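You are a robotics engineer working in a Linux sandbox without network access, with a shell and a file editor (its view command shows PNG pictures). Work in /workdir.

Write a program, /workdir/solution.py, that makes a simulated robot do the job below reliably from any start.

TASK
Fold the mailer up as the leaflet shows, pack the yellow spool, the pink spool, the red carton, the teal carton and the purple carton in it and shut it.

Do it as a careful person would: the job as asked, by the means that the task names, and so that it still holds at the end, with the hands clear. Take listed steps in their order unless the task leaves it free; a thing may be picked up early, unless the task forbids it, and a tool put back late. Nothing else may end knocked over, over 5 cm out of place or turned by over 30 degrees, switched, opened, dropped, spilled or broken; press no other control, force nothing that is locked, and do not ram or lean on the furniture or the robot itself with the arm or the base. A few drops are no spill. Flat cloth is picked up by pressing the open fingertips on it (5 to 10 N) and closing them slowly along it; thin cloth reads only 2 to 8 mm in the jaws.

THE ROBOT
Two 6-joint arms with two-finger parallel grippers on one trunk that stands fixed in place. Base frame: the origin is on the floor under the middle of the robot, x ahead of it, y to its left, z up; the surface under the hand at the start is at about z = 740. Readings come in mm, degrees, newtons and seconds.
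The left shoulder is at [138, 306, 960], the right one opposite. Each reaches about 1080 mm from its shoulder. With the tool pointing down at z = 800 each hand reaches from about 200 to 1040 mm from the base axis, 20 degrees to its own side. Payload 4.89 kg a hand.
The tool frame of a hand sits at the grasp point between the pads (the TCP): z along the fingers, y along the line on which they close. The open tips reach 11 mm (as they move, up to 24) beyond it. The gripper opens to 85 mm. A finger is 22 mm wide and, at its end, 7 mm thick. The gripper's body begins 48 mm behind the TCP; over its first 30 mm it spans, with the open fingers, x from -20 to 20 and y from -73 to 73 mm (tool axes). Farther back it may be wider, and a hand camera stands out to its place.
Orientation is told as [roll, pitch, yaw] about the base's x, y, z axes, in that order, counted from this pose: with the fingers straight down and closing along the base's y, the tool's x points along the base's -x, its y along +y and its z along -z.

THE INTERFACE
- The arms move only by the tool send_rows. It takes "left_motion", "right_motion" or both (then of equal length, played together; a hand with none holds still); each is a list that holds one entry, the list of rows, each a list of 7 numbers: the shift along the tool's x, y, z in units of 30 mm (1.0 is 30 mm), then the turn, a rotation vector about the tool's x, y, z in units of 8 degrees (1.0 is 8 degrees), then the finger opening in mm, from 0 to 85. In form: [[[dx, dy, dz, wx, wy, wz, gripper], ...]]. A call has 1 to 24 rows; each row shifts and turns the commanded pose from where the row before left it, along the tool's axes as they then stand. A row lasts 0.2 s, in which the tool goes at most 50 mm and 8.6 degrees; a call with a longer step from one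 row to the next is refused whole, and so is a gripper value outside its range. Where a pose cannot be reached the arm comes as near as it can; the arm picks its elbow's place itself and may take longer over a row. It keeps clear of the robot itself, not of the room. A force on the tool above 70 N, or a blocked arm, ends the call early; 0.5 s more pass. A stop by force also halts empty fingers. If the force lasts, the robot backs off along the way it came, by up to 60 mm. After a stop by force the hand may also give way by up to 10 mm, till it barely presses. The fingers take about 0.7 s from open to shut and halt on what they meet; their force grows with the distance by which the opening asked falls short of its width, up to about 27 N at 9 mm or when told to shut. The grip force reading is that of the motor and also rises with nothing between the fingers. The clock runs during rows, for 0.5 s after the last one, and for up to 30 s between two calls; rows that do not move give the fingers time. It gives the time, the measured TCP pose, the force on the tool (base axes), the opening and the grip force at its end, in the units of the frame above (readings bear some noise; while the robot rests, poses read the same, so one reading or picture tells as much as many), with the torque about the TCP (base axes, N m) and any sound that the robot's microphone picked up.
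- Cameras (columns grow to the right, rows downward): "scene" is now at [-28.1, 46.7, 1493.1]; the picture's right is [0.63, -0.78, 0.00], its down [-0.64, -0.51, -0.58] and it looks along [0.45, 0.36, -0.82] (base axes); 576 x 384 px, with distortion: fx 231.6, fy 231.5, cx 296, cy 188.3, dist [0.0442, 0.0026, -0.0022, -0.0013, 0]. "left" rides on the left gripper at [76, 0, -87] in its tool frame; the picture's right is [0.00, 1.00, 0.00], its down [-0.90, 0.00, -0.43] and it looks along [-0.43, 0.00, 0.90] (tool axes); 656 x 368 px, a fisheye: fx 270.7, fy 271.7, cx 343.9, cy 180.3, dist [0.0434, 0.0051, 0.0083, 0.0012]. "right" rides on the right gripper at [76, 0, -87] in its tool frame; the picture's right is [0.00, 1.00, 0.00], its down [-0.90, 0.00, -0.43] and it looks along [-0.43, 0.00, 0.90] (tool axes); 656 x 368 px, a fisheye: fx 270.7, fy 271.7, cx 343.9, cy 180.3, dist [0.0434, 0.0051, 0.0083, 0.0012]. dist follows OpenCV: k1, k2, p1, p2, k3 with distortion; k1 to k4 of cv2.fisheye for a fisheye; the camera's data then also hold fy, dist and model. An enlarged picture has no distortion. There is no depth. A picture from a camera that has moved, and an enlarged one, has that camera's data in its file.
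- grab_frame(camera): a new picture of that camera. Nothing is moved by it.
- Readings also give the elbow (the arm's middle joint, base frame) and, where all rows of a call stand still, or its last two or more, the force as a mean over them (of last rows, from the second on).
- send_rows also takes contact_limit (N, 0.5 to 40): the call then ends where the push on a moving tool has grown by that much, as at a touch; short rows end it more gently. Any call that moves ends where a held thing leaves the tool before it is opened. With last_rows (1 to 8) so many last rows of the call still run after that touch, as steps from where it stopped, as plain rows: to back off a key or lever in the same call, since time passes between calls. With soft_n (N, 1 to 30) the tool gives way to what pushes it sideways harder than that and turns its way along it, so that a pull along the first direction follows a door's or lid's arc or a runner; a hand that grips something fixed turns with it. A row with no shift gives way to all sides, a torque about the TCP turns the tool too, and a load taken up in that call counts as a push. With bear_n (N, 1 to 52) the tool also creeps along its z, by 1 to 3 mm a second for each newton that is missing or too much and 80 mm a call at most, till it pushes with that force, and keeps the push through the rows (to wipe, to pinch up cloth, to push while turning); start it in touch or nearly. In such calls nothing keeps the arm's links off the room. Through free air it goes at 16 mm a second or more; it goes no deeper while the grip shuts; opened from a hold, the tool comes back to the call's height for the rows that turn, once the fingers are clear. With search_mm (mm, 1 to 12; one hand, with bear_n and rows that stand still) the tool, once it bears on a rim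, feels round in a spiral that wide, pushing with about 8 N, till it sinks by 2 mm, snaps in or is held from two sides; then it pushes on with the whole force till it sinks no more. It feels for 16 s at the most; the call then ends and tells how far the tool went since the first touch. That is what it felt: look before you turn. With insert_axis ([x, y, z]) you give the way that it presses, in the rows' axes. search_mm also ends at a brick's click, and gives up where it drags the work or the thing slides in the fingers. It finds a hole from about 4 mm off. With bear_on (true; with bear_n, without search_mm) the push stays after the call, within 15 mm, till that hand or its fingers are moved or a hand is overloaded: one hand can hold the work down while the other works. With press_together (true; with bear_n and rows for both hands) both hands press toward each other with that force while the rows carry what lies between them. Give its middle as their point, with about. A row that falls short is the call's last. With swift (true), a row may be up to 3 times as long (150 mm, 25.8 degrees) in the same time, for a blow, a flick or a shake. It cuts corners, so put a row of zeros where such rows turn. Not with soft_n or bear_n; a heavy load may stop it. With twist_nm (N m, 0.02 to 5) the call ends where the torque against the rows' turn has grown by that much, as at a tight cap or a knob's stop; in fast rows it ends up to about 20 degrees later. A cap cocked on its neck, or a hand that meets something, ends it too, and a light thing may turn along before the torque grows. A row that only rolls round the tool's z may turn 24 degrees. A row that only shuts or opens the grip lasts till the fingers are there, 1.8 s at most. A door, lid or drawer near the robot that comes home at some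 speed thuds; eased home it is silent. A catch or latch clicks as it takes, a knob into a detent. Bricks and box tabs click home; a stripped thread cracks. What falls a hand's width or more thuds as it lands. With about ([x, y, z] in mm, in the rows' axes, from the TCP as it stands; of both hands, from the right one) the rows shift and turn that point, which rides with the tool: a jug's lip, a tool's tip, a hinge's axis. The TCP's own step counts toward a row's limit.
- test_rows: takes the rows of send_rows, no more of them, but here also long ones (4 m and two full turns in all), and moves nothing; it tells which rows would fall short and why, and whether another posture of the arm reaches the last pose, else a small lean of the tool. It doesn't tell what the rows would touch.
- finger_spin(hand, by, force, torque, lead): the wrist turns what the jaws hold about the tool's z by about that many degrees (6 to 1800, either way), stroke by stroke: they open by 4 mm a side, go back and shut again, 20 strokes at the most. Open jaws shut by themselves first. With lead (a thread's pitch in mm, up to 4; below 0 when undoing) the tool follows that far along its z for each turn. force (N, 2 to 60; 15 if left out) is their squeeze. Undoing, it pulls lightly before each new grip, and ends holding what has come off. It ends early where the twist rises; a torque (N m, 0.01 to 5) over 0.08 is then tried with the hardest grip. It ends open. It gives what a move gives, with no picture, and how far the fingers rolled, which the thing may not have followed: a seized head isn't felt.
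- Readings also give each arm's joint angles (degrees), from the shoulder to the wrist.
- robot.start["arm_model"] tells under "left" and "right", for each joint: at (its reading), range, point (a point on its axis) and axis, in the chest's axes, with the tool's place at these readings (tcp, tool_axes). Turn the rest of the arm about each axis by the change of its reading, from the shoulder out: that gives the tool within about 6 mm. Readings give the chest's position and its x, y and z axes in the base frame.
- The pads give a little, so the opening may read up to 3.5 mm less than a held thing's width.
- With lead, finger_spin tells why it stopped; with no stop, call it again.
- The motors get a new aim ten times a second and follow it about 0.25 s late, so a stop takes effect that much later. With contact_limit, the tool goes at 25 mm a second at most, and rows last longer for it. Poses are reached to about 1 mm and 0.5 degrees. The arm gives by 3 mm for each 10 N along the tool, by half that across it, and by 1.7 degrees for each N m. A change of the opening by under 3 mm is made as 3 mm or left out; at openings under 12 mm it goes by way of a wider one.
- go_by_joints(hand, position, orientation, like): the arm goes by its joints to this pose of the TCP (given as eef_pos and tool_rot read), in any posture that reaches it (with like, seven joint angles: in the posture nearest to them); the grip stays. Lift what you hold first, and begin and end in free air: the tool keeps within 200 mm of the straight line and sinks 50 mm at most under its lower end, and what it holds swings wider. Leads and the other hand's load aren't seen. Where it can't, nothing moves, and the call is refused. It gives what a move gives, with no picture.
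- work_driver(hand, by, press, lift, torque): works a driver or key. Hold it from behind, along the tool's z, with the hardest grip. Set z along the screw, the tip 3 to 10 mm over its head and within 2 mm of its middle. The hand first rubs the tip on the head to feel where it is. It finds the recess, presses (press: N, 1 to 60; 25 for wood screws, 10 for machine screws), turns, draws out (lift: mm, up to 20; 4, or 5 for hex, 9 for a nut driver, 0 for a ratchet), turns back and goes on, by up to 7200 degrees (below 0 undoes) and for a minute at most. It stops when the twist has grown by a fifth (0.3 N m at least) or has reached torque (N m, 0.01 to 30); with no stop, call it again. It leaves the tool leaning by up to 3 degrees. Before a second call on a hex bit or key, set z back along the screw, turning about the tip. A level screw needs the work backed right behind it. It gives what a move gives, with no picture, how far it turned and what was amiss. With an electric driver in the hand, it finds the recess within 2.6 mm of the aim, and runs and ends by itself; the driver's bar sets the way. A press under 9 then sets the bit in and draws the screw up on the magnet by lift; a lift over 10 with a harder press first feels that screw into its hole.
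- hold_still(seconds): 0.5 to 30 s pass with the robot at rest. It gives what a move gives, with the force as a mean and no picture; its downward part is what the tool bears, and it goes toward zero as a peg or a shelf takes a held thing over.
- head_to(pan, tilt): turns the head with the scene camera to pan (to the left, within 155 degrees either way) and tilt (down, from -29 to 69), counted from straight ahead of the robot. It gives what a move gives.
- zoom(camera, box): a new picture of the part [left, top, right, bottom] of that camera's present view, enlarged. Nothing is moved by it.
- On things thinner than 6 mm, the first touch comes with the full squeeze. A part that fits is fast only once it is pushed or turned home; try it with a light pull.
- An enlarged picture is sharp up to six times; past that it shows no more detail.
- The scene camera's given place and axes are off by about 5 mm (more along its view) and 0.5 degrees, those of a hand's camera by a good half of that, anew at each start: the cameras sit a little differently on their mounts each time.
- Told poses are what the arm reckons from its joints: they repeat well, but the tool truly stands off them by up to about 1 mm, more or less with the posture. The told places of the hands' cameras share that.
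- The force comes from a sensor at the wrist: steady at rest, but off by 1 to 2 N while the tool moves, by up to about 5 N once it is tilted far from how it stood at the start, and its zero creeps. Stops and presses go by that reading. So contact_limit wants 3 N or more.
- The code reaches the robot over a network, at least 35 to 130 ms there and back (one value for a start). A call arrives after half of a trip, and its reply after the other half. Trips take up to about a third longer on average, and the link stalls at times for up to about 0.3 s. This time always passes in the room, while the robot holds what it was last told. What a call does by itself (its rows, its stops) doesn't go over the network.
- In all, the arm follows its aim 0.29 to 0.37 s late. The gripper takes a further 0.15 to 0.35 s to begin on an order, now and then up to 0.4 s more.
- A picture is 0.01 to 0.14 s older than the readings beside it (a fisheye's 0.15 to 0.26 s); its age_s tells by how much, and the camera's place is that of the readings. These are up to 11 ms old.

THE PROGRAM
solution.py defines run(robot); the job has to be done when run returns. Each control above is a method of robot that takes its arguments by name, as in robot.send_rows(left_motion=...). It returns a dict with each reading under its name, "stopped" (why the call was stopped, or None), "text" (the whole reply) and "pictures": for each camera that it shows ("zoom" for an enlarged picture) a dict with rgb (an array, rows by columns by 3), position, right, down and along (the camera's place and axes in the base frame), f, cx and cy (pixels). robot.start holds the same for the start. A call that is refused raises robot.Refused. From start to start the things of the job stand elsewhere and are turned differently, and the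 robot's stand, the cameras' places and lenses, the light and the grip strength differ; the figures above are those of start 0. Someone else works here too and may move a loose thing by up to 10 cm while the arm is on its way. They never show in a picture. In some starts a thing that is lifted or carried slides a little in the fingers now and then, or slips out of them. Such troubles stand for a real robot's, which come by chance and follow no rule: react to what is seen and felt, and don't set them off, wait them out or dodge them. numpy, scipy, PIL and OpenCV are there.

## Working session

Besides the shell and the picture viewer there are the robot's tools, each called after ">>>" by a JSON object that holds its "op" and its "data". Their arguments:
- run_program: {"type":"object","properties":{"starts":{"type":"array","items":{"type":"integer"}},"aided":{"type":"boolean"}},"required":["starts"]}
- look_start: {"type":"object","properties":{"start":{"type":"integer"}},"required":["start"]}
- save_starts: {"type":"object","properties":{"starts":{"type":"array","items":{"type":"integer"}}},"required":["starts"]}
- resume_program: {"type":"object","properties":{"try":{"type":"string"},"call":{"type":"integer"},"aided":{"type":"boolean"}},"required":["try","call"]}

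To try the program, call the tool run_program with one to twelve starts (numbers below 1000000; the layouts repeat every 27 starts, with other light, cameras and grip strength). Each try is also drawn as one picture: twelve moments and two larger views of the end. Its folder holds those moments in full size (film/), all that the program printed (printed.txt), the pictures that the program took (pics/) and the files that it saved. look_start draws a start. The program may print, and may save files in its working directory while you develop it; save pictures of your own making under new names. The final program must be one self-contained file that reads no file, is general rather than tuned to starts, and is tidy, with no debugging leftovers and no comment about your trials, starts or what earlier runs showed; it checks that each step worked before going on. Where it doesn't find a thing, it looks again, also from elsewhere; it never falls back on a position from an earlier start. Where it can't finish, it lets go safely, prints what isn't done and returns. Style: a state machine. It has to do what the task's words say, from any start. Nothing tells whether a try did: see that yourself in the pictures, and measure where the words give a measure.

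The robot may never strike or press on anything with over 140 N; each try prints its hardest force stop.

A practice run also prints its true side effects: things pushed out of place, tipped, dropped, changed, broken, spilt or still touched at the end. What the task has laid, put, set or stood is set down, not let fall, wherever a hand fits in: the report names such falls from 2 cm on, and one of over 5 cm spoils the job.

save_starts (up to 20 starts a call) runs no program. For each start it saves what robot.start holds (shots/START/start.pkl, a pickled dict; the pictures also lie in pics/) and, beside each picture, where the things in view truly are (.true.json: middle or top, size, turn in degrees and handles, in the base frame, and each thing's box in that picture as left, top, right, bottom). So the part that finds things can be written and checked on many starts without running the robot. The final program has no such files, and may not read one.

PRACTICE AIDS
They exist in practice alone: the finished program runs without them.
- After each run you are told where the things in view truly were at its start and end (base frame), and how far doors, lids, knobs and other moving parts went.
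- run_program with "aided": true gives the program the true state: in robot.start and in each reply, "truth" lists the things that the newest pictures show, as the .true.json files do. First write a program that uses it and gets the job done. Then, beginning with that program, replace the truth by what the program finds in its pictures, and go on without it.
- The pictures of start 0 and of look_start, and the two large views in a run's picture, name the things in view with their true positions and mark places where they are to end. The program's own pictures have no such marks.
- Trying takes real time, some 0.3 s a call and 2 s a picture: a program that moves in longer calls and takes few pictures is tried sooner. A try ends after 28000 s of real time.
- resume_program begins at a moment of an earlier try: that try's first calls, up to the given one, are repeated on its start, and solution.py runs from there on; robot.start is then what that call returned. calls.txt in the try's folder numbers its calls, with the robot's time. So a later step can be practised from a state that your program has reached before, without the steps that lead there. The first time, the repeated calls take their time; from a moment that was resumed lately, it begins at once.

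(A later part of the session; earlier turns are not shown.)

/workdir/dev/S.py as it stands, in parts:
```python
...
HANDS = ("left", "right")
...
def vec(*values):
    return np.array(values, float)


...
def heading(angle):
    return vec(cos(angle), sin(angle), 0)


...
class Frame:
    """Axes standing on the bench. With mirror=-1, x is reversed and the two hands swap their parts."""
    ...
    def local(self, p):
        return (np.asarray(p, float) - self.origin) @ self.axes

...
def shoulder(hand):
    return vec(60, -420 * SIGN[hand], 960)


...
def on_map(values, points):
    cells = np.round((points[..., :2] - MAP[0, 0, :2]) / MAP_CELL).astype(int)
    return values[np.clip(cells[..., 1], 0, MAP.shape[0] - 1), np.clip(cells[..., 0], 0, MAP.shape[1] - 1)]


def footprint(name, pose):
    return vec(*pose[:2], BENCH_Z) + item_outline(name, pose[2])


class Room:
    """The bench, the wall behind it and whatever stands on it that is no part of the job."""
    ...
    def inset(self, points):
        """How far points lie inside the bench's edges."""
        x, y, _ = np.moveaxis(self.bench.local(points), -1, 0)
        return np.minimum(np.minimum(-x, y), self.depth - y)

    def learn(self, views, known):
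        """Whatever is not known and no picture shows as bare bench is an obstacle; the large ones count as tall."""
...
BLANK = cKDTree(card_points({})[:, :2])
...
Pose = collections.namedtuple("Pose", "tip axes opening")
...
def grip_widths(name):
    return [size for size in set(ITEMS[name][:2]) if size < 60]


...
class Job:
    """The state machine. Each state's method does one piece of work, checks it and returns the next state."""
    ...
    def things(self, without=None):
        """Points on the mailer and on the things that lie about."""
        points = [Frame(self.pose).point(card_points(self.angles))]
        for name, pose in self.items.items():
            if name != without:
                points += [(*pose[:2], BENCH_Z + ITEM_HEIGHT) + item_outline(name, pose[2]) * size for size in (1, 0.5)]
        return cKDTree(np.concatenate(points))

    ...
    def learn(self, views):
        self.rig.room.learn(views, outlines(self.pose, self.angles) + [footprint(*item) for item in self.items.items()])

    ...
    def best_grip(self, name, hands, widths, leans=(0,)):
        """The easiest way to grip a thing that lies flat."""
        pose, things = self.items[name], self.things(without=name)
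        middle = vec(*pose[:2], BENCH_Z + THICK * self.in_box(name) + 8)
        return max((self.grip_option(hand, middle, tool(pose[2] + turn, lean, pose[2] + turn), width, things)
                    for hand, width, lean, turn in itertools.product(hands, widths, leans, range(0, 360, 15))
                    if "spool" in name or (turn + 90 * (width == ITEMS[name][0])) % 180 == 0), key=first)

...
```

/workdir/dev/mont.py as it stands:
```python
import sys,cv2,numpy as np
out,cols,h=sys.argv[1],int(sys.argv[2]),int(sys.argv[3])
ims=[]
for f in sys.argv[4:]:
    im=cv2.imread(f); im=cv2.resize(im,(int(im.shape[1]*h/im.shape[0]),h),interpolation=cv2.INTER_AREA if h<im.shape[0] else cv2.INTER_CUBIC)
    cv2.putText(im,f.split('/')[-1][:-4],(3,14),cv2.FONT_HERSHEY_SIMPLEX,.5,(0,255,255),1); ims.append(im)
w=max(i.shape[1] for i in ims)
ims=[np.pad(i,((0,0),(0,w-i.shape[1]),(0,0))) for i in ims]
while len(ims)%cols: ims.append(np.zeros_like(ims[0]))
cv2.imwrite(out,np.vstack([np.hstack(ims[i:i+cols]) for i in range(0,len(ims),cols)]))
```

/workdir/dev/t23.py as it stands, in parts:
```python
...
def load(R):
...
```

```bash
cd /workdir && cat src/g_rig.py
```

```text
# ---------------------------------------------------------------- moving the hands

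Pose = collections.namedtuple("Pose", "tip axes opening")
LENS, GAZE = vec(76, 0, -87) - TIP, vec(-0.43, 0, 0.9)
LOAD_BALLS = np.array([(*(heading(a) * 30 + TIP - Z * 8), 10) for a in range(0, 360, 45)])


def raised(pose, height):
    return pose._replace(tip=pose.tip + Z * height)


def hand_gap(balls, things):
    """The room between the hand and wrist of an arm and a tree of points."""
    near = balls[..., :HAND_BALLS + 5, :]
    return (things.query(near[..., :3], distance_upper_bound=70)[0] - near[..., 3]).min(-1)


def jaw_gap(grip, things):
    """The room between a tree of points and the space that the fingers of a grip take up or sweep as they close."""
    x, y, z = abs((things.data - grip.tip) @ grip.axes + Z * (TIP[2] - tip_depth(grip.opening - 15) + 25)).T
    return np.max([x - 11, y - grip.opening / 2 - 9, z - 25], 0).min()


def turn_between(a, b):
    return np.degrees(Rotation.from_matrix(a.T @ b).as_rotvec())


def blend(a, b, count):
    turn = turn_between(a.axes, b.axes)
    return [Pose(a.tip + (b.tip - a.tip) * t, a.axes @ spin(turn, t), b.opening)
            for t in np.linspace(0, 1, count + 1)[1:]]


def rows_between(a, b, step):
    return math.ceil(max(np.linalg.norm(b.tip - a.tip) / step, np.linalg.norm(turn_between(a.axes, b.axes)) / 8, 0.5))


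def row(a, b):
    shift = a.axes.T @ (b.tip - b.axes @ TIP - a.tip) + TIP
    return [float(value) for value in (*shift / 30, *turn_between(a.axes, b.axes) / 8, b.opening)]


def lean_and_camera(axes):
    lean = np.cross(Z, -axes[:, 2])
    lean *= math.degrees(math.acos(min(-axes[2, 2], 1))) / (np.linalg.norm(lean) + 1e-9)
    return lean, azimuth(spin(lean, -1) @ axes[:, 0])


def sweep(hand, a, b, count=None):
    """Evenly spaced tips and axes from one pose to another, turning the way that the wrist allows."""
    (lean0, camera0), (lean1, camera1) = lean_and_camera(a.axes), lean_and_camera(b.axes)
    for turn in sorted(wrap(camera1 - camera0) + vec(0, 360, -360), key=abs):
        needed = max(np.linalg.norm(b.tip - a.tip) / 38, math.hypot(turn, np.linalg.norm(lean1 - lean0)) / 7.5)
        times = np.linspace(0, 1, count or int(needed) + 2)
        tips = a.tip + (b.tip - a.tip) * times[:, None]
        axes = np.array([spin(lean0 + (lean1 - lean0) * t, 1) @ tool(camera0 + turn * t) for t in times])
        if abs(np.diff(solve_arm(hand, tips - axes @ TIP, axes)[0][:, 5])).max() < 180:
            break
    return tips, axes


class Rig:
    """The robot's hands and cameras. Poses are in the base frame and refer to the tip of the shut fingers."""

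    def __init__(self, robot):
        self.robot, self.readings = robot, robot.start
        self.errors = {camera: np.zeros(6) for camera in CAMERAS}
        self.aim = {hand: self.measured(hand, float(np.clip(self.width(hand), 0, 85))) for hand in HANDS}
        self.unloaded = {hand: np.zeros(3) for hand in HANDS}
        self.heard, self.room, self.scene, self.held = "", None, None, None
        self.parked, self.whites = {}, {}

    def width(self, hand):
        return self.readings[f"{hand}_gripper_width"]

    def measured(self, hand, opening):
        axes = from_rpy(self.readings[f"{hand}_tool_rot"])
        return Pose(self.readings[f"{hand}_eef_pos"] + axes @ TIP, axes, opening)

    def force(self, hand):
        return self.readings[f"{hand}_ft_force"] - self.unloaded[hand]

    def tare(self, hand):
        self.unloaded[hand] = vec(*self.readings[f"{hand}_ft_force"])

    def call(self, control, **arguments):
        try:
            return getattr(self.robot, control)(**arguments)
        except self.robot.Refused as refusal:
            raise Failed(f"{control} was refused: {refusal}") from None

    def wait(self, seconds):
        self.readings = self.call("hold_still", seconds=seconds)

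    def play(self, ways, step=40, pause=0, insist=0, **options):
        """Takes hands through their lists of poses together, going on after up to `insist` stops.

        Card that slides off a finger is no reason to give up. Returns whether a contact limit ended the move.
        """
        tracks = {hand: [self.aim[hand]] for hand in ways}
        for leg in range(max(map(len, ways.values()))):
            goals = {hand: way[min(leg, len(way) - 1)] for hand, way in ways.items()}
            count = max(rows_between(tracks[hand][-1], goal, step) for hand, goal in goals.items())
            for hand, goal in goals.items():
                tracks[hand] += blend(tracks[hand][-1], goal, count)
        for track in tracks.values():
            track += track[-1:] * pause
        for begin in range(0, len(track) - 1, 24):
            parts = {hand: track[begin:begin + 25] for hand, track in tracks.items()}
            self.readings = self.call("send_rows", **options, **{
                f"{hand}_motion": [[row(a, b) for a, b in zip(part, part[1:])]] for hand, part in parts.items()})
            self.heard += str(self.readings.get("heard") or "")
            stopped, short = self.readings["stopped"], "out of reach" in self.readings["text"]
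            for hand, part in parts.items():
                self.aim[hand] = self.measured(hand, part[-1].opening) if stopped or short else part[-1]
            for hand in set(HANDS) - set(parts):
                if stopped and np.linalg.norm(self.force(hand)) < 4:
                    self.aim[hand] = self.measured(hand, self.aim[hand].opening)
            if stopped and "contact_limit" in options:
                return True
            if stopped and insist + 3 * ("left the tool" in stopped and not self.held) > 0:
                done = begin + max(int(re.search(r"row (\d+)|$", stopped)[1] or 0) - 2, 0)
                return self.play({hand: track[done + 1:] for hand, track in tracks.items()}, step, insist=insist - 1)
            if stopped or short:
                raise Failed(stopped) if stopped else OutOfReach("a pose was out of reach")
        return False

    def lower(self, hand, goal):
        """Lowers a hand to a pose or onto what is in the way. A jolt of the arm is not taken for a touch."""
        for limit in (6, 11):
            if self.aim[hand].tip[2] > goal.tip[2] + 3:
                self.play({hand: [goal]}, step=5, contact_limit=limit)

    def crossing(self, hand, start, goal, count, things, loaded):
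        """The lowest way between two poses that clears the things on the bench, its ease and the arm's spheres."""
        tips, axes = sweep(hand, start, goal, count)
        if loaded:
            tips[:-1, 2] = start.tip[2]
        opening = max(start.opening, goal.opening)
        lifts = np.arange(0, 230, 6.0)
        lifted = tips + lifts[:, None, None] * Z
        ease, balls = arm_ease(self.room, hand, lifted, np.broadcast_to(axes, lifted.shape + (3,)), opening)
        gap = hand_gap(balls, things)
        if loaded:
            centres = (lifted - axes @ TIP)[:, :, None] + LOAD_BALLS[:, :3] @ axes.transpose(0, 2, 1)
            gap = np.minimum(gap + 6, things.query(centres, distance_upper_bound=70)[0].min(-1) - 8)
        heights = tips[:, 2] + lifts[np.minimum(np.minimum(ease, gap), 8).argmax(0)]
        heights = np.where(heights > tips[:, 2], heights, 0)
        tips[:, 2] = np.maximum(tips[:, 2], ndimage.maximum_filter1d(heights, 3))
        tips[:, 2] = np.minimum(np.maximum.accumulate(tips[:, 2]), np.maximum.accumulate(tips[::-1, 2])[::-1])
        ease, balls = arm_ease(self.room, hand, tips, axes, opening)
        way = [Pose(tip, turn, goal.opening) for tip, turn in zip(tips, axes)]
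        return [way[0]._replace(opening=start.opening)] + way[1:] + [goal], ease.min(), balls

    def rehearse(self, stages, things, loaded):
        """The ways for a list of stages, and the least room that the arms have on them."""
        poses, all_ways, worst = dict(self.aim), [], 6
        for goals in stages:
            count = max(len(sweep(hand, poses[hand], goal)[0]) for hand, goal in goals.items())
            ways, balls = {}, {hand: arm_ease(self.room, hand, *pose)[1][None] for hand, pose in poses.items()}
            for hand, goal in goals.items():
                ways[hand], ease, balls[hand] = self.crossing(hand, poses[hand], goal, count, things, loaded)
                poses[hand], worst = goal, min(worst, ease + 6)
            gaps = ball_gap(balls["left"], balls["right"])
            unavoidable = min(gaps[0], gaps[-1] if goals is stages[-1] else 8, 8)
            worst = min(worst, gaps.min() - unavoidable + 8, gaps.min() + 30)
            all_ways.append(ways)
        return worst, all_ways

    def travel(self, goals, things, loaded=False):
        """Brings hands to new poses through free air, one after the other or by way of a parking place if need be."""
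        plans = [[goals]] + [[{hand: goals[hand]} for hand in order if hand in goals] for order in (HANDS, HANDS[::-1])]
        for hand in HANDS:
            if OTHER[hand] in goals:
                plans.append([{hand: self.parked[hand]}] + [{h: goals[h]} for h in (OTHER[hand], hand) if h in goals])
        best = None
        for plan in plans:
            rehearsal = self.rehearse(plan, things, loaded)
            if best is None or rehearsal[0] > best[0] + 1:
                best = rehearsal
            if best[0] >= 6:
                break
        if best[0] < -10:
            raise Failed("the arms have no room for a move")
        for ways in best[1]:
            self.play(ways, step=45, pause=2 * (ways is best[1][-1]))
        for hand in goals:
            aim = self.aim[hand]
            actual = self.measured(hand, aim.opening)
            if np.linalg.norm(actual.tip - aim.tip) > 1.8 or np.linalg.norm(turn_between(actual.axes, aim.axes)) > 0.8:
                self.aim[hand] = actual
            self.tare(hand)

    def view(self, picture, camera):
        mount = self.aim[camera].axes if camera in HANDS else np.array(
            [picture[k] for k in ("right", "down", "along")]).T
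        view = View(picture, camera, mount, self.readings, self.errors)
        if camera == "scene":
            self.scene = view
        return self.balanced(view)

    def balanced(self, view):
        points = MAP[::3, ::3][self.room.top[::3, ::3]] if self.room else MAP[::3, ::3].reshape(-1, 3)
        position, (_, _, along) = view.placement()
        middle = position + along * (position[2] - BENCH_Z) / max(-along[2], 0.5)
        view.white = self.whites.get(view.camera, view.white)
        view.balance(points[np.linalg.norm((points - middle)[:, :2], axis=1) < 400][None])
        self.whites.setdefault(view.camera, view.white)
        return view

    def look(self, camera):
        return self.view(self.call("grab_frame", camera=camera)["pictures"][camera], camera)

    def zoom(self, points):
        """An enlarged picture from the scene camera that takes in these points."""
        pixels, size = self.scene.project(points), self.scene.clear.shape[::-1]
        low, high = pixels.min(0) - 12, pixels.max(0) + 12
        half = max((high - low) / (3, 2)) * vec(1.5, 1)
        middle = np.clip((low + high) / 2, half, size - half)
        box = np.clip([middle - half, middle + half], 0, size).ravel()
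        picture = self.call("zoom", camera="scene", box=[int(v) for v in box])["pictures"]["zoom"]
        return self.balanced(View(picture, "scene", self.scene.mount, self.readings, self.errors))

    def turn_head(self, pan, tilt):
        self.readings = self.call("head_to", pan=float(pan), tilt=float(tilt))
        return self.look("scene")

    def find_parking(self, work):
        for hand in HANDS:
            tips = grid((320, 380, 440), -SIGN[hand] * np.arange(300, 720, 40), BENCH_Z + 290).reshape(-1, 3)
            ease = arm_ease(self.room, hand, tips, np.tile(tool(180), (len(tips), 1, 1)))[0]
            away = np.minimum(np.linalg.norm(tips[:, :2] - work[:2], axis=1), 430)
            merit = np.minimum(ease, 30) + away / 10 - abs(tips[:, 1]) / 100
            self.parked[hand] = Pose(tips[merit.argmax()], tool(180), 0)

    def ease_alone(self, hand, tip, axes, opening=0):
        """How comfortably an arm takes these poses while the other one is parked, and its spheres."""
        ease, balls = arm_ease(self.room, hand, tip, axes, opening)
        parked = arm_ease(self.room, OTHER[hand], *self.parked[OTHER[hand]])[1]
        return np.minimum(ease, ball_gap(balls, parked) - 12), balls

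    def viewpoints(self, hand, target, count, things, slanting=False):
        """Poses from which a hand's camera looks at a point, from well different sides.

        Slanting views are taken from close by, between the open fingers.
        """
        leans, distances, opening = ((-8,), (230, 290, 350), 85) if slanting else ((20, 0, -15), (310, 370, 450), 0)
        options = []
        for camera, lean, distance in itertools.product(range(0, 360, 20), leans, distances):
            axes = tool(camera, lean, camera + 180)
            tip = target - axes @ (GAZE * distance + LENS)
            ease, balls = self.ease_alone(hand, tip, axes, opening)
            detour = abs(solve_arm(hand, tip, axes)[0][5]) / (40 if slanting else 12)
            if min(ease, hand_gap(balls, things)) > 12:
                options.append((lean / 3 - distance / 15 - detour, camera, Pose(tip, axes, opening)))
        groups = itertools.combinations(options, min(count, len(options)))
        best = max(groups, key=lambda group: sum(option[0] for option in group)
                   + sum(min(abs(wrap(a[1] - b[1])), 140) / 3 for a, b in itertools.combinations(group, 2)))
        return sorted((option[2] for option in best), key=lambda pose: solve_arm(hand, *pose[:2])[0][5])


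class Hand:
    """One hand, moved in a frame on the bench."""

    def __init__(self, rig, name, frame):
        self.rig, self.name, self.frame = rig, name, frame

    def way(self, *stops):
        """Poses for a list of stops: a tip, or a tip (None to stay) with axes (None to keep) and an opening."""
        poses = [self.rig.aim[self.name]]
        for stop in stops:
            tip, axes, opening = (*stop, None)[:3] if isinstance(stop, tuple) else (stop, None, None)
            last = poses[-1]
            poses.append(Pose(last.tip if tip is None else self.frame.point(tip),
                              last.axes if axes is None else self.frame.tool(axes),
                              last.opening if opening is None else opening))
        return {self.name: poses[1:]}

    def go(self, *stops, **how):
        return self.rig.play(self.way(*stops), **how)

    def grip(self, opening, pause=3):
        self.go((None, None, opening), pause=pause, insist=2)
        return self.rig.width(self.name)

    def aim(self):
        return self.frame.local(self.rig.aim[self.name].tip)

    def tip(self):
        return self.frame.local(self.rig.measured(self.name, 0).tip)

    def force(self):
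        return self.rig.force(self.name) @ self.frame.axes

    def rise(self, height):
        tip = self.tip()
        self.go(tip + Z * 10, vec(*tip[:2], max(height, tip[2] + 12)), insist=1)
```

```bash
cd /workdir && cat src/f_plan.py; cat dev/mock.py | head -60
```

```text
# ---------------------------------------------------------------- choosing where to work

HOVER = 80
UPRIGHT, SIDEWAYS, BACKWARD = tool(-90), tool(0), tool(90)
HOLD_BESIDE, HOLD_BEHIND, HOLD_BEFORE = tool(-90, 15, 180), tool(120, 28, 110), tool(-110, 25, -110)
HOLD_CORNER, STRADDLE, TUCK = tool(180, 22, 200), tool(180, 18, 180), tool(180, 30, -90)
POSTURES = {  # the left hand's and the right hand's fingertips at the outermost moments of each part of the job
    "sides": [(((-45, 0, 3), HOLD_BESIDE), (p, UPRIGHT))
              for p in ((160, 0, 0), (145, -95, 13), (145, 95, 13), (63, -95, 65), (63, 85, 65))]
    + [(((-40, 200, z), HOLD_BESIDE), (p, UPRIGHT))
       for z, p in ((100, (155, 200, 80)), (3, (155, 200, 0)), (3, (60, 200, 10)))],
    "front": [(((10, 20, 3), HOLD_BEHIND), ((25, -190, 0), SIDEWAYS)),
              (((10, 20, 3), HOLD_BEHIND), ((25, -50, 50), tool(0, 14, 0))),
              (((-60, -61, 14), STRADDLE), ((25, -50, 50), tool(0, 14, 0)))],
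    "flap": [(((0, 160, 3), HOLD_BEFORE), ((0, 312, 0), SIDEWAYS))],
    "back": [(((-93, -68, 53), HOLD_CORNER), ((40, 53, 189), tool(0, 42, -90))),
             (((-93, -68, 53), HOLD_CORNER), ((40, 252, 10), SIDEWAYS))],
    "lid": [(((-93, -68, 90), HOLD_CORNER), ((-20, 262, 55), BACKWARD)),
            (((-93, -68, 53), HOLD_CORNER), ((-20, 30, 70), BACKWARD)),
            (((-93, -68, 53), HOLD_CORNER), ((-20, 97, 111), tool(0, 42, 90))),
            *(((p, TUCK), ((-20, 44, 50), tool(0, 33, 90))) for p in ((-20, -62, 70), (-50, -125, 95)))],
}
FINGER_SPOTS = vec([168, 0, 0], [-168, 0, 0], [157, 200, 0], [-157, 200, 0], [25, -192, 0], [-25, -192, 0],
                   [0, 312, 0])
OUTLINE = np.concatenate([rim(name, 30)[0] for name in PANELS])
BLANK = cKDTree(card_points({})[:, :2])
WORK_AREA = cKDTree(np.vstack([BLANK.data] + [(FINGER_SPOTS + heading(a) * 15)[:, :2] for a in range(0, 360, 60)]))
MIDDLE = vec(0, 60, 0)
EASY = 18
PUSH_SPOTS = {"inner wall": (0, -149), "flap": (0, 272), "base": (0, 0), "lid": (0, 190),
              **{f"{side} {part}": (s * x, y) for side, s in SIGN.items() for part, x, y in (
                  ("side", 126, 0), ("front ear", 126, -96), ("back ear", 126, 95), ("wing", 117, 200))}}
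BULGES = (0, 0, 0), (70, 0, 0), (0, -60, 0), (70, -60, 0), (140, -40, 0)
WALL_SPOTS = [vec(x, -67.5, 28) for x in (-40, 0, 40)]


def turns_of(poses):
    return Rotation.from_euler("z", poses[:, 2:], degrees=True).as_matrix()


def to_base(poses, points):
    """Points of the mailer's frame, in the base frame, for each of many poses."""
    return points @ turns_of(poses).transpose(0, 2, 1) + np.c_[poses[:, :2], np.full(len(poses), BENCH_Z)][:, None]


def distance_from(area, poses, points):
    """How far each point on the bench lies from an area of the mailer's frame, for each of many poses."""
    return area.query((points[:, :2] - poses[:, None, :2]) @ turns_of(poses)[:, :2, :2])[0]


def arm_ease(room, hand, tip, axes, opening=0):
    """How comfortably the arm takes these poses (about mm, below 0 if it cannot), and its spheres."""
    joints, spare, balls = arm_balls(hand, tip - axes @ TIP, axes, opening)
    return np.minimum(np.minimum(spare - 8, joint_room(joints) * 2 - 6), room.clearance(balls)), balls


def arms_apart(left, right):
    """The room between the two arms, leaving aside that between the two hands."""
    return np.minimum(ball_gap(left[..., HAND_BALLS:, :], right), ball_gap(left, right[..., HAND_BALLS:, :])) - 2


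def rubbing_ease(hand, tips):
    """Near its shoulder an arm is too stiff to slide its fingertips over the bench smoothly."""
    return (np.linalg.norm((tips - shoulder(hand))[..., :2], axis=-1) - 390) / 5


def posture_ease(room, poses, part, mirror):
    own, turns = Frame(mirror=mirror), turns_of(poses)
    eases = []
    for pair in POSTURES[part]:
        arms = []
        for hand, (tip, axes) in zip((own.left, own.right), pair):
            tips = to_base(poses, own.axes[None] @ tip)[:, 0]
            ease, balls = arm_ease(room, hand, tips, turns @ own.tool(axes))
            eases.append(ease if tip[2] else np.minimum(ease, rubbing_ease(hand, tips)))
            arms.append(balls)
        eases.append(arms_apart(*arms))
    return np.min(eases, 0)


def better_mirror(room, pose, part):
    return max((1, -1), key=lambda mirror: min(posture_ease(room, pose[None], part, mirror)[0], EASY))


def standing_ease(room, poses):
    """How much room the blank has from obstacles, the wall, the robot's trunk and the bench's edges."""
    outline = to_base(poses, OUTLINE)
    return np.min([on_map(room.low, outline).min(1) - 5, outline[..., 0].min(1) - 160,
                   room.depth - room.bench.local(outline)[..., 1].max(1) - 10,
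                   room.inset(to_base(poses, MIDDLE[None])[:, 0]) - 110], 0)


def work_ease(room, poses, parts):
    """How much room the named parts of the job have at each pose."""
    eases = [standing_ease(room, poses), room.inset(to_base(poses, FINGER_SPOTS)).min(1) - 3]
    for part in parts:
        either = [posture_ease(room, poses, part, mirror) for mirror in (1, -1)]
        eases.append(np.min(either, 0) if part == "sides" else np.max(either, 0))
    return np.min(eases, 0)


def slide_route(start, goal, turn, bulge):
    """Poses on the way from one pose to another; the blank's middle bows out by a vector."""
    a, b = (Frame(pose).point(MIDDLE) for pose in (start, goal))
    t = np.linspace(0, 1, 2 + int(max(np.linalg.norm(b - a) + 2 * np.linalg.norm(bulge), abs(turn) * 4) / 25))[:, None]
    poses = np.c_[(a + (b - a) * t + bulge * np.sin(np.pi * t))[:, :2], start[2] + turn * t]
    poses[:, :2] -= (turns_of(poses) @ MIDDLE)[:, :2]
    return poses


def item_room(route, points):
    """How far points on the bench stay from the blank on its route and from the work at the route's end."""
    return np.minimum(distance_from(BLANK, route, points).min(0) - 5 * (len(route) > 1),
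                      distance_from(WORK_AREA, route[-1:], points)[0])


def in_the_way(route, items):
    return [name for name, pose in items.items() if item_room(route, footprint(name, pose)).min() < 8]


def work_places(room):
    """Poses all over the bench at which the whole job can be done, and their ease."""
    spots = room.bench.point(grid(np.arange(-640, -150, 20), np.arange(130, 380, 20)).reshape(-1, 3))
    poses = np.array([(*spot[:2], yaw) for spot in spots for yaw in range(-160, -45, 8)])
    poses = poses[work_ease(room, poses, ()) > 0]
    ease = np.concatenate([work_ease(room, some, POSTURES) for some in np.array_split(poses, len(poses) // 200 + 1)])
    return poses[ease > 0], ease[ease > 0]


def plan_slide(room, places, pose, items, parts, margin):
    """The cheapest route to a pose with room to work; it has only the present pose if the mailer can stay."""
    def cramp(ease):
        return np.maximum(EASY + margin - ease, 0) * 0.7 + np.maximum(8 + margin - ease, 0) * 3

    shifted = pose + grid(range(-100, 101, 25), range(-100, 101, 25)).reshape(-1, 3)
    poses, ease = np.concatenate([places[0], shifted]), np.concatenate([places[1], work_ease(room, shifted, parts)])
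    turns = wrap(poses[:, 2] - pose[2])
    costs = 4 + np.linalg.norm(poses[:, :2] - pose[:2], axis=1) / 50 + abs(turns) / 12 + cramp(ease)
    best = pose[None]
    least = cramp(work_ease(room, best, parts)[0]) + 4 * len(in_the_way(best, items))
    needed = min(3, standing_ease(room, best)[0] - 3)
    for i in np.argsort(costs)[:150]:
        other_way = [turns[i] - 360 * np.sign(turns[i])] if abs(turns[i]) > 110 else []
        for turn, bulge in itertools.product([turns[i]] + other_way, BULGES):
            cost = costs[i] + abs(turn - turns[i]) / 100 + np.linalg.norm(bulge) / 50
            if cost < least:
                route = slide_route(pose, poses[i], turn, room.bench.axes @ bulge)
                cost += 4 * len(in_the_way(route, items))
                if cost < least and standing_ease(room, route).min() > needed:
                    best, least = route, cost
    return best


def plan_push(room, route, flat):
    """Where the fingertips press to slide the blank along the first part of a route.

    Returns the poses of that part and, for each hand that helps, its spot and tool axes in the mailer's frame.
    """
    for count in range(min(len(route), 10), 1, -1):
        part, options = route[:count], {hand: [] for hand in HANDS}
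        for hand, name, camera in itertools.product(HANDS, flat, range(-180, 180, 45)):
            spot = vec(*PUSH_SPOTS[name], 0)
            tips, axes = to_base(part, spot[None])[:, 0], turns_of(part) @ tool(camera)
            tips, axes = np.r_[tips, tips[[0, -1]] + Z * (HOVER + 20)], np.r_[axes, axes[[0, -1]]]
            ease, balls = arm_ease(room, hand, tips, axes)
            wrist = solve_arm(hand, tips, axes)[0][:, 5]
            ease = min(ease.min(), rubbing_ease(hand, tips).min() + 3, room.inset(tips).min() - 15, 30)
            ease -= 5 * (name in ("base", "lid"))
            if ease > 3 and abs(wrist).max() < 130:
                options[hand].append((ease - abs(wrist).max() / 20, spot, tool(camera), balls))
        pairs = [(min(a[0], b[0]) + min(np.linalg.norm(a[1] - b[1]), 320) / 10, a, b)
                 for a, b in itertools.product(*options.values()) if np.linalg.norm(a[1] - b[1]) > 185]
        for _, a, b in sorted(pairs, key=lambda pair: -pair[0]):
            if ball_gap(a[3], b[3]).min() > 15:
                return part, {"left": a[1:3], "right": b[1:3]}
    middles = to_base(route, MIDDLE[None])[:, 0] - Frame(route[0]).point(MIDDLE)
    unturned = route[0] + middles * (1, 1, 0)
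    return plan_drag(room, unturned[:max(2, len(route) // 2)], [MIDDLE / 2], range(-180, 180, 45))


def plan_drag(room, part, spots, cameras):
    """The poses, with the one hand, spot and tool axes that take the mailer through them most easily."""
    def ease(option):
        hand, spot, camera = option
        tips = to_base(part, spot[None])[:, 0]
        return np.minimum(arm_ease(room, hand, tips, turns_of(part) @ tool(camera))[0], rubbing_ease(hand, tips)).min()

    hand, spot, camera = max(itertools.product(HANDS, spots, cameras), key=ease)
    return part, {hand: (spot, tool(camera))}
import sys,pickle,time,numpy as np,S
from S import *
from util import survey
np.set_printoptions(suppress=True,precision=0,linewidth=200)
def callers():
    f=sys._getframe(2); o=[]
    while f: o.append(f.f_code.co_name); f=f.f_back
    return o
class Mock:
    class Refused(Exception): pass
    def __init__(s,k):
        s.start=pickle.load(open(f'/workdir/shots/{k}/start.pkl','rb')); s.L=dict(s.start); s.t=0; s.n=0; s.notes={}
        s.P={h:(vec(*s.L[h+'_eef_pos']),from_rpy(s.L[h+'_tool_rot']),85) for h in HANDS}; s.q={}
    def note(s,kind,v):
        c=[x for x in callers() if x not in('play','go','call','send_rows','run','<module>','grip','rise')][:3]; k=kind+':'+'<'.join(c); s.notes[k]=min(s.notes.get(k,99),round(float(v)))
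    def send_rows(s,**a):
        s.n+=1; N=len([v for k,v in a.items() if 'motion' in k][0][0]); assert 1<=N<=24; s.t+=N*.2+.6
        for i in range(N):
            B={}
            for h in HANDS:
                p,R,g=s.P[h]
                if h+'_motion' in a:
                    r=vec(*a[h+'_motion'][0][i]); assert np.linalg.norm(r[:3])*30<=50 and np.linalg.norm(r[3:6])*8<=8.6 and 0<=r[6]<=85,r
                    p,R,g=s.P[h]=(p+R@r[:3]*30,R@spin(r[3:6],8),r[6])
                q,sp,B[h]=arm_balls(h,p,R,g)
                if sp<4: s.note('reach',sp)
                if joint_room(q)<2: s.note('joint',joint_room(q))
                if h in s.q and abs(q-s.q[h]).max()>60: s.note('jump',0)
                s.q[h]=q
                c=s.job.rig.room.clearance(B[h])
                if c<-2: s.note('room',c)
            g=ball_gap(B['left'][:-7],B['right'][:-7])
            if g<-12: s.note('gap',g)
        L=dict(s.L); c=callers()
        for h in HANDS:
            p,R,g=s.P[h]; L[h+'_eef_pos']=list(p); L[h+'_tool_rot']=list(Rotation.from_matrix(R@np.diag([-1,1,-1.])).as_euler('xyz',degrees=True)); L[h+'_gripper_width']=10 if 'pinch_front' in c else g+3
        L.update(stopped=None,text='',heard='click'); s.L=L; return L
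    def hold_still(s,seconds): s.t+=seconds; return s.L
def force(self):
    f=sys._getframe(1); n=f.f_code.co_name
    return f.f_locals['out']*15 if n=='lift_edge' else Z*(5 if n=='tuck_flap' else 20)
Hand.force=force
Job.locate=lambda s,sh=None:[None,None]; Rig.look=lambda s,c:None; S.by_likeness=lambda v,p,sh:sh; S.fit_mailer=lambda v,p,a,**k:(p,a,1)
S.fit_item=lambda v,n,near,floor=0:(vec(*near[:2],near[2]%180),1)
def sv(s):
    s.rig.room,s.pose,s.items=survey(s.k); s.rig.find_parking(s.pose); s.calibrate(); s.places=work_places(s.rig.room); return State.ARRANGE
Job.survey=sv
for k in map(int,sys.argv[1:]) if sys.argv[1:] else range(27):
    m=Mock(k); t=time.process_time(); j=m.job=Job(m); j.k=k; j.run(); print(k,'sim',round(m.t),'calls',m.n,'cpu',round(time.process_time()-t),'loops',j.slides,j.pose,m.notes,flush=True)
```

```bash
cd /workdir && ls runs/072_start*/snaps.pkl runs/066_start*/snaps.pkl runs/064_start*/snaps.pkl | wc -l; cat > dev/e30.py <<'E'
import sys,glob,pickle,collections,numpy as np,S
from S import *
from multiprocessing import Pool
np.set_printoptions(suppress=True,precision=0,linewidth=200)
class R:
    class Refused(Exception): pass
    start=pickle.load(open('/workdir/shots/0/start.pkl','rb'))
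class U(pickle.Unpickler):
    def find_class(s,m,n):
        return getattr(S,n) if hasattr(S,n) and m not in('numpy','collections','builtins') and not m.startswith('numpy') else super().find_class(m,n)
import io
def restore(blob):
    name,d,err,aim,unl,parked,bench,depth,bare=U(io.BytesIO(blob)).load()
    J=Job(R); J.__dict__.update(d); r=J.rig; r.errors.update(err)
    r.aim={h:Pose(*p) for h,p in aim.items()}; r.parked={h:Pose(*p) for h,p in parked.items()}
    b=Frame(); b.__dict__.update(bench); r.room=Room(b,depth); r.room.bare=np.unpackbits(bare)[:r.room.bare.size].reshape(r.room.bare.shape)>0; r.room.learn([],[])
    return name,J
def cases(f,n=6):
    sn=pickle.load(open(f,'rb')); rng=np.random.default_rng(1)
    for k in sorted(sn):
        if U(io.BytesIO(sn[k])).load()[0]=='pack_item': break
    else: return
    _,J=restore(sn[k]); room=J.rig.room
    for name in list(J.items):
        old=J.items[name].copy(); others=J.things(without=name); c=0
        for _ in range(60):
            p=old+vec(*heading(rng.uniform(0,360))[:2]*rng.uniform(40,100),rng.uniform(-20,20))
            fp=footprint(name,p)
            if room.inset(fp).min()<5 or on_map(room.low,fp).min()<10 or others.query(fp+Z*10)[0].min()<15 or BLANK.query(Frame(J.pose).local(fp)[:,:2])[0].min()<5: continue
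            J.items[name]=p; yield J,name; c+=1
            if c==n: break
        J.items[name]=old
def one(f):
    out=[]
    for J,name in cases(f):
        room=J.rig.room; p=J.items[name]
        e=J.best_grip(name,HANDS,grip_widths(name),(0,))[0]
        if e<0: e=J.best_grip(name,HANDS,grip_widths(name),(0,-20,20))[0]
        e2=J.best_grip(name,HANDS,grip_widths(name),(-35,35))[0] if e<-6 else 0
        out.append((f.split('/')[-2],name,p,round(e),round(e2),round(room.depth-room.bench.local((*p[:2],0))[1]),round(float(on_map(room.tall,p))),round(J.things(without=name).query((*p[:2],750))[0]),[round(np.linalg.norm(shoulder(h)[:2]-p[:2])) for h in HANDS]))
    return out
if __name__=='__main__':
    fs=sorted(glob.glob('/workdir/runs/072_start*/snaps.pkl')+glob.glob('/workdir/runs/066_start*/snaps.pkl'))
    res=sum(Pool(4).map(one,fs),[])
    print(len(res),sum(r[3]<-6 for r in res),sum(r[3]<-6 and r[4]<-6 for r in res))
    for r in res:
        if r[3]<-6: print(*r)
E
nproc; cd dev && time python3 e30.py 2>&1 | tail -90
```

```text
36
2
717 23 15
066_start440 red carton [849.  60. 212.] -10 -12 48 618 184 [867, 924]
066_start440 red carton [838.  37. 228.] -11 -8 60 636 177 [867, 902]
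066_start444 purple carton [681. 637. 128.] -14 -19 269 28 153 [658, 1226]
066_start444 purple carton [659. 638. 108.] -7 -7 291 43 131 [637, 1216]
066_start451 red carton [844. 286. 145.] -9 -10 52 408 187 [795, 1055]
066_start451 purple carton [601. 637. 140.] -14 -7 297 49 174 [583, 1187]
066_start454 teal carton [844.  30.  48.] -18 -16 53 604 177 [875, 904]
066_start454 teal carton [849.  76.  46.] -25 -21 47 560 174 [861, 932]
066_start454 teal carton [843.  27.  41.] -13 -11 54 608 178 [876, 901]
066_start455 yellow spool [1041.  233.   -3.] -8 13 427 106 155 [998, 1178]
066_start455 yellow spool [1069.  267.    2.] -30 13 431 124 177 [1021, 1220]
072_start1200 purple carton [659. 638. 108.] -10 -7 288 43 132 [637, 1216]
072_start1777 teal carton [843.  11.  41.] -16 -14 52 612 182 [883, 893]
072_start1777 teal carton [851.  -2.  43.] -25 -22 44 624 193 [896, 894]
072_start2345 yellow spool [1040.  234.   -3.] -7 13 427 109 154 [997, 1178]
072_start2345 yellow spool [1068.  268.    2.] -29 13 431 126 176 [1019, 1220]
072_start4096 red carton [844.  14. 145.] -10 -11 51 688 188 [883, 896]
072_start4096 red carton [849.  60. 143.] -17 -17 45 648 184 [867, 924]
072_start4096 red carton [843.  11. 138.] -15 -13 52 692 188 [883, 893]
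072_start4096 purple carton [598. 654. 141.] -10 -3 299 40 171 [587, 1201]
072_start4711 yellow spool [1052.  279.    2.] -11 13 349 36 172 [1002, 1213]
072_start509 yellow spool [1041.  233.   -3.] -8 13 426 106 155 [998, 1178]
072_start509 yellow spool [1069.  267.    2.] -30 13 430 125 177 [1021, 1220]
real	0m23.722s
user	0m45.361s
sys	0m0.281s
```

```bash
cd /workdir && for s in 5018 5024 5036; do echo $s; tail -175 runs/074_start$s/calls.txt | awk '{printf "%s:%s ", $1, substr($NF,1,1)}'; echo; done
```

```text
5018
369:s 370:s 371:s 372:s 373:s 374:h 375:s 376:s 377:s 378:z 379:g 380:g 381:s 382:z 383:g 384:g 385:s 386:s 387:s 388:s 389:s 390:h 391:s 392:s 393:s 394:s 395:z 396:g 397:g 398:s 399:s 400:g 401:s 402:g 403:s 404:s 405:s 406:s 407:s 408:z 409:g 410:s 411:s 412:s 413:s 414:g 415:s 416:g 417:s 418:g 419:s 420:s 421:s 422:s 423:s 424:z 425:g 426:s 427:s 428:s 429:s 430:g 431:s 432:g 433:s 434:g 435:s 436:s 437:s 438:s 439:s 440:z 441:g 442:s 443:s 444:s 445:s 446:g 447:s 448:s 449:z 450:g 451:g 452:g 453:g 454:s 455:g 456:s 457:g 458:s 459:g 460:s 461:g 462:z 463:g 464:s 465:s 466:g 467:s 468:g 469:s 470:s 471:s 472:s 473:s 474:s 475:s 476:s 477:s 478:s 479:g 480:s 481:g 482:s 483:s 484:s 485:s 486:s 487:z 488:g 489:s 490:s 491:s 492:s 493:g 494:s 495:g 496:s 497:g 498:s 499:s 500:s 501:s 502:s 503:z 504:g 505:s 506:s 507:s 508:s 509:g 510:s 511:s 512:g 513:z 514:g 515:s 516:z 517:g 518:g 519:s 520:s 521:s 522:s 523:s 524:s 525:s 526:s 527:s 528:s 529:s 530:s 531:s 532:s 533:s 534:s 535:s 536:s 537:s 538:s 539:h 540:z 541:g 542:g 543:s 
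5024
327:z 328:g 329:g 330:s 331:s 332:s 333:s 334:s 335:h 336:s 337:s 338:s 339:s 340:z 341:g 342:g 343:s 344:s 345:g 346:s 347:g 348:s 349:s 350:s 351:s 352:s 353:z 354:g 355:s 356:s 357:s 358:s 359:g 360:s 361:g 362:s 363:g 364:s 365:g 366:g 367:g 368:s 369:s 370:g 371:s 372:g 373:s 374:s 375:s 376:s 377:s 378:z 379:g 380:s 381:s 382:s 383:s 384:g 385:s 386:s 387:g 388:s 389:g 390:s 391:s 392:s 393:s 394:s 395:z 396:g 397:s 398:s 399:s 400:s 401:g 402:s 403:s 404:z 405:g 406:g 407:g 408:g 409:s 410:s 411:g 412:g 413:s 414:g 415:s 416:g 417:s 418:g 419:s 420:g 421:z 422:g 423:s 424:g 425:s 426:g 427:s 428:s 429:s 430:s 431:s 432:z 433:g 434:s 435:s 436:s 437:s 438:g 439:s 440:g 441:s 442:g 443:s 444:s 445:s 446:s 447:s 448:s 449:s 450:s 451:s 452:s 453:g 454:s 455:g 456:s 457:s 458:s 459:s 460:s 461:z 462:g 463:s 464:s 465:s 466:s 467:g 468:s 469:g 470:z 471:g 472:s 473:s 474:z 475:g 476:g 477:s 478:s 479:s 480:s 481:s 482:s 483:s 484:s 485:s 486:s 487:s 488:s 489:s 490:s 491:s 492:s 493:s 494:s 495:s 496:s 497:h 498:z 499:g 500:g 501:s 
5036
309:s 310:s 311:s 312:s 313:h 314:s 315:s 316:s 317:z 318:g 319:g 320:s 321:z 322:g 323:g 324:s 325:s 326:s 327:s 328:s 329:h 330:s 331:s 332:s 333:s 334:z 335:g 336:g 337:s 338:s 339:g 340:s 341:g 342:s 343:g 344:g 345:g 346:s 347:g 348:s 349:g 350:s 351:s 352:s 353:s 354:s 355:z 356:g 357:s 358:s 359:s 360:s 361:g 362:s 363:g 364:s 365:g 366:s 367:s 368:s 369:s 370:s 371:z 372:g 373:s 374:s 375:s 376:s 377:g 378:s 379:s 380:g 381:s 382:g 383:s 384:s 385:s 386:s 387:s 388:z 389:g 390:s 391:s 392:s 393:s 394:g 395:s 396:s 397:z 398:g 399:g 400:g 401:g 402:s 403:s 404:g 405:g 406:s 407:g 408:s 409:g 410:s 411:g 412:s 413:g 414:z 415:g 416:s 417:s 418:g 419:s 420:g 421:s 422:s 423:s 424:s 425:s 426:z 427:g 428:s 429:s 430:s 431:s 432:g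 433:s 434:s 435:g 436:s 437:g 438:s 439:s 440:s 441:s 442:s 443:z 444:g 445:s 446:s 447:s 448:s 449:g 450:s 451:g 452:z 453:g 454:s 455:s 456:z 457:g 458:g 459:s 460:s 461:s 462:s 463:s 464:s 465:s 466:s 467:s 468:s 469:s 470:s 471:s 472:s 473:s 474:s 475:s 476:s 477:s 478:s 479:h 480:z 481:g 482:g 483:s 
```

```bash
cd /workdir && python3 dev/mont.py /tmp/m.png 3 300 $(dev/pic 074 5018 446 455) $(dev/pic 074 5018 512) $(dev/pic 074 5024 401 411 468) $(dev/pic 074 5036 394 404 451); grep -h "fit teal" runs/072_start*/log.txt | awk '{print $NF}' | tr '\n' ' '; for f in runs/072_start*/log.txt; do grep -A1 "set_down.*" $f | grep "fit teal" | tail -1; done
```

```text
0.85 0.83 0.6 0.62 0.84 0.82 0.82 0.8 0.58 0.8 0.81 0.81 0.7 0.81 0.57 0.7 0.71 0.83 0.81 0.84 0.82 0.59 0.77 0.78 0.8 0.85 0.84 0.53 0.55 0.81 0.82 0.71 0.81 0.33 0.81 0.81 0.84 0.83 0.67 0.79 0.61 0.74 0.7 0.81 0.45 0.66 0.8 0.81 0.82 0.83 0.6 0.62 0.64 0.77 0.8 0.8 0.8 0.63 0.74 0.83 0.83 0.83 0.82 0.63 0.7 0.79 0.79 0.71 0.81 0.39 0.81    fit teal carton left [438.7 -77.7  96. ] 0.6 
   fit teal carton left [536.7  84.9 116. ] 0.58 
   fit teal carton right [549.9   4.4  72. ] 0.57 
   fit teal carton left [459.5 144.3  96. ] 0.59 
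   fit teal carton right [552.9 -80.4  64. ] 0.53 
   fit teal carton right [ 623.2 -150.   132. ] 0.33 
   fit teal carton right [485.6 225.5 100. ] 0.61 
   fit teal carton right [ 577.6 -105.2   84. ] 0.45 
   fit teal carton right [554.7  10.6  72. ] 0.6 
   fit teal carton left [457.6 163.5  92. ] 0.63 
   fit teal carton right [571.6 -54.4  76. ] 0.63 
   fit teal carton right [ 623.7 -152.6  132. ] 0.39 
```

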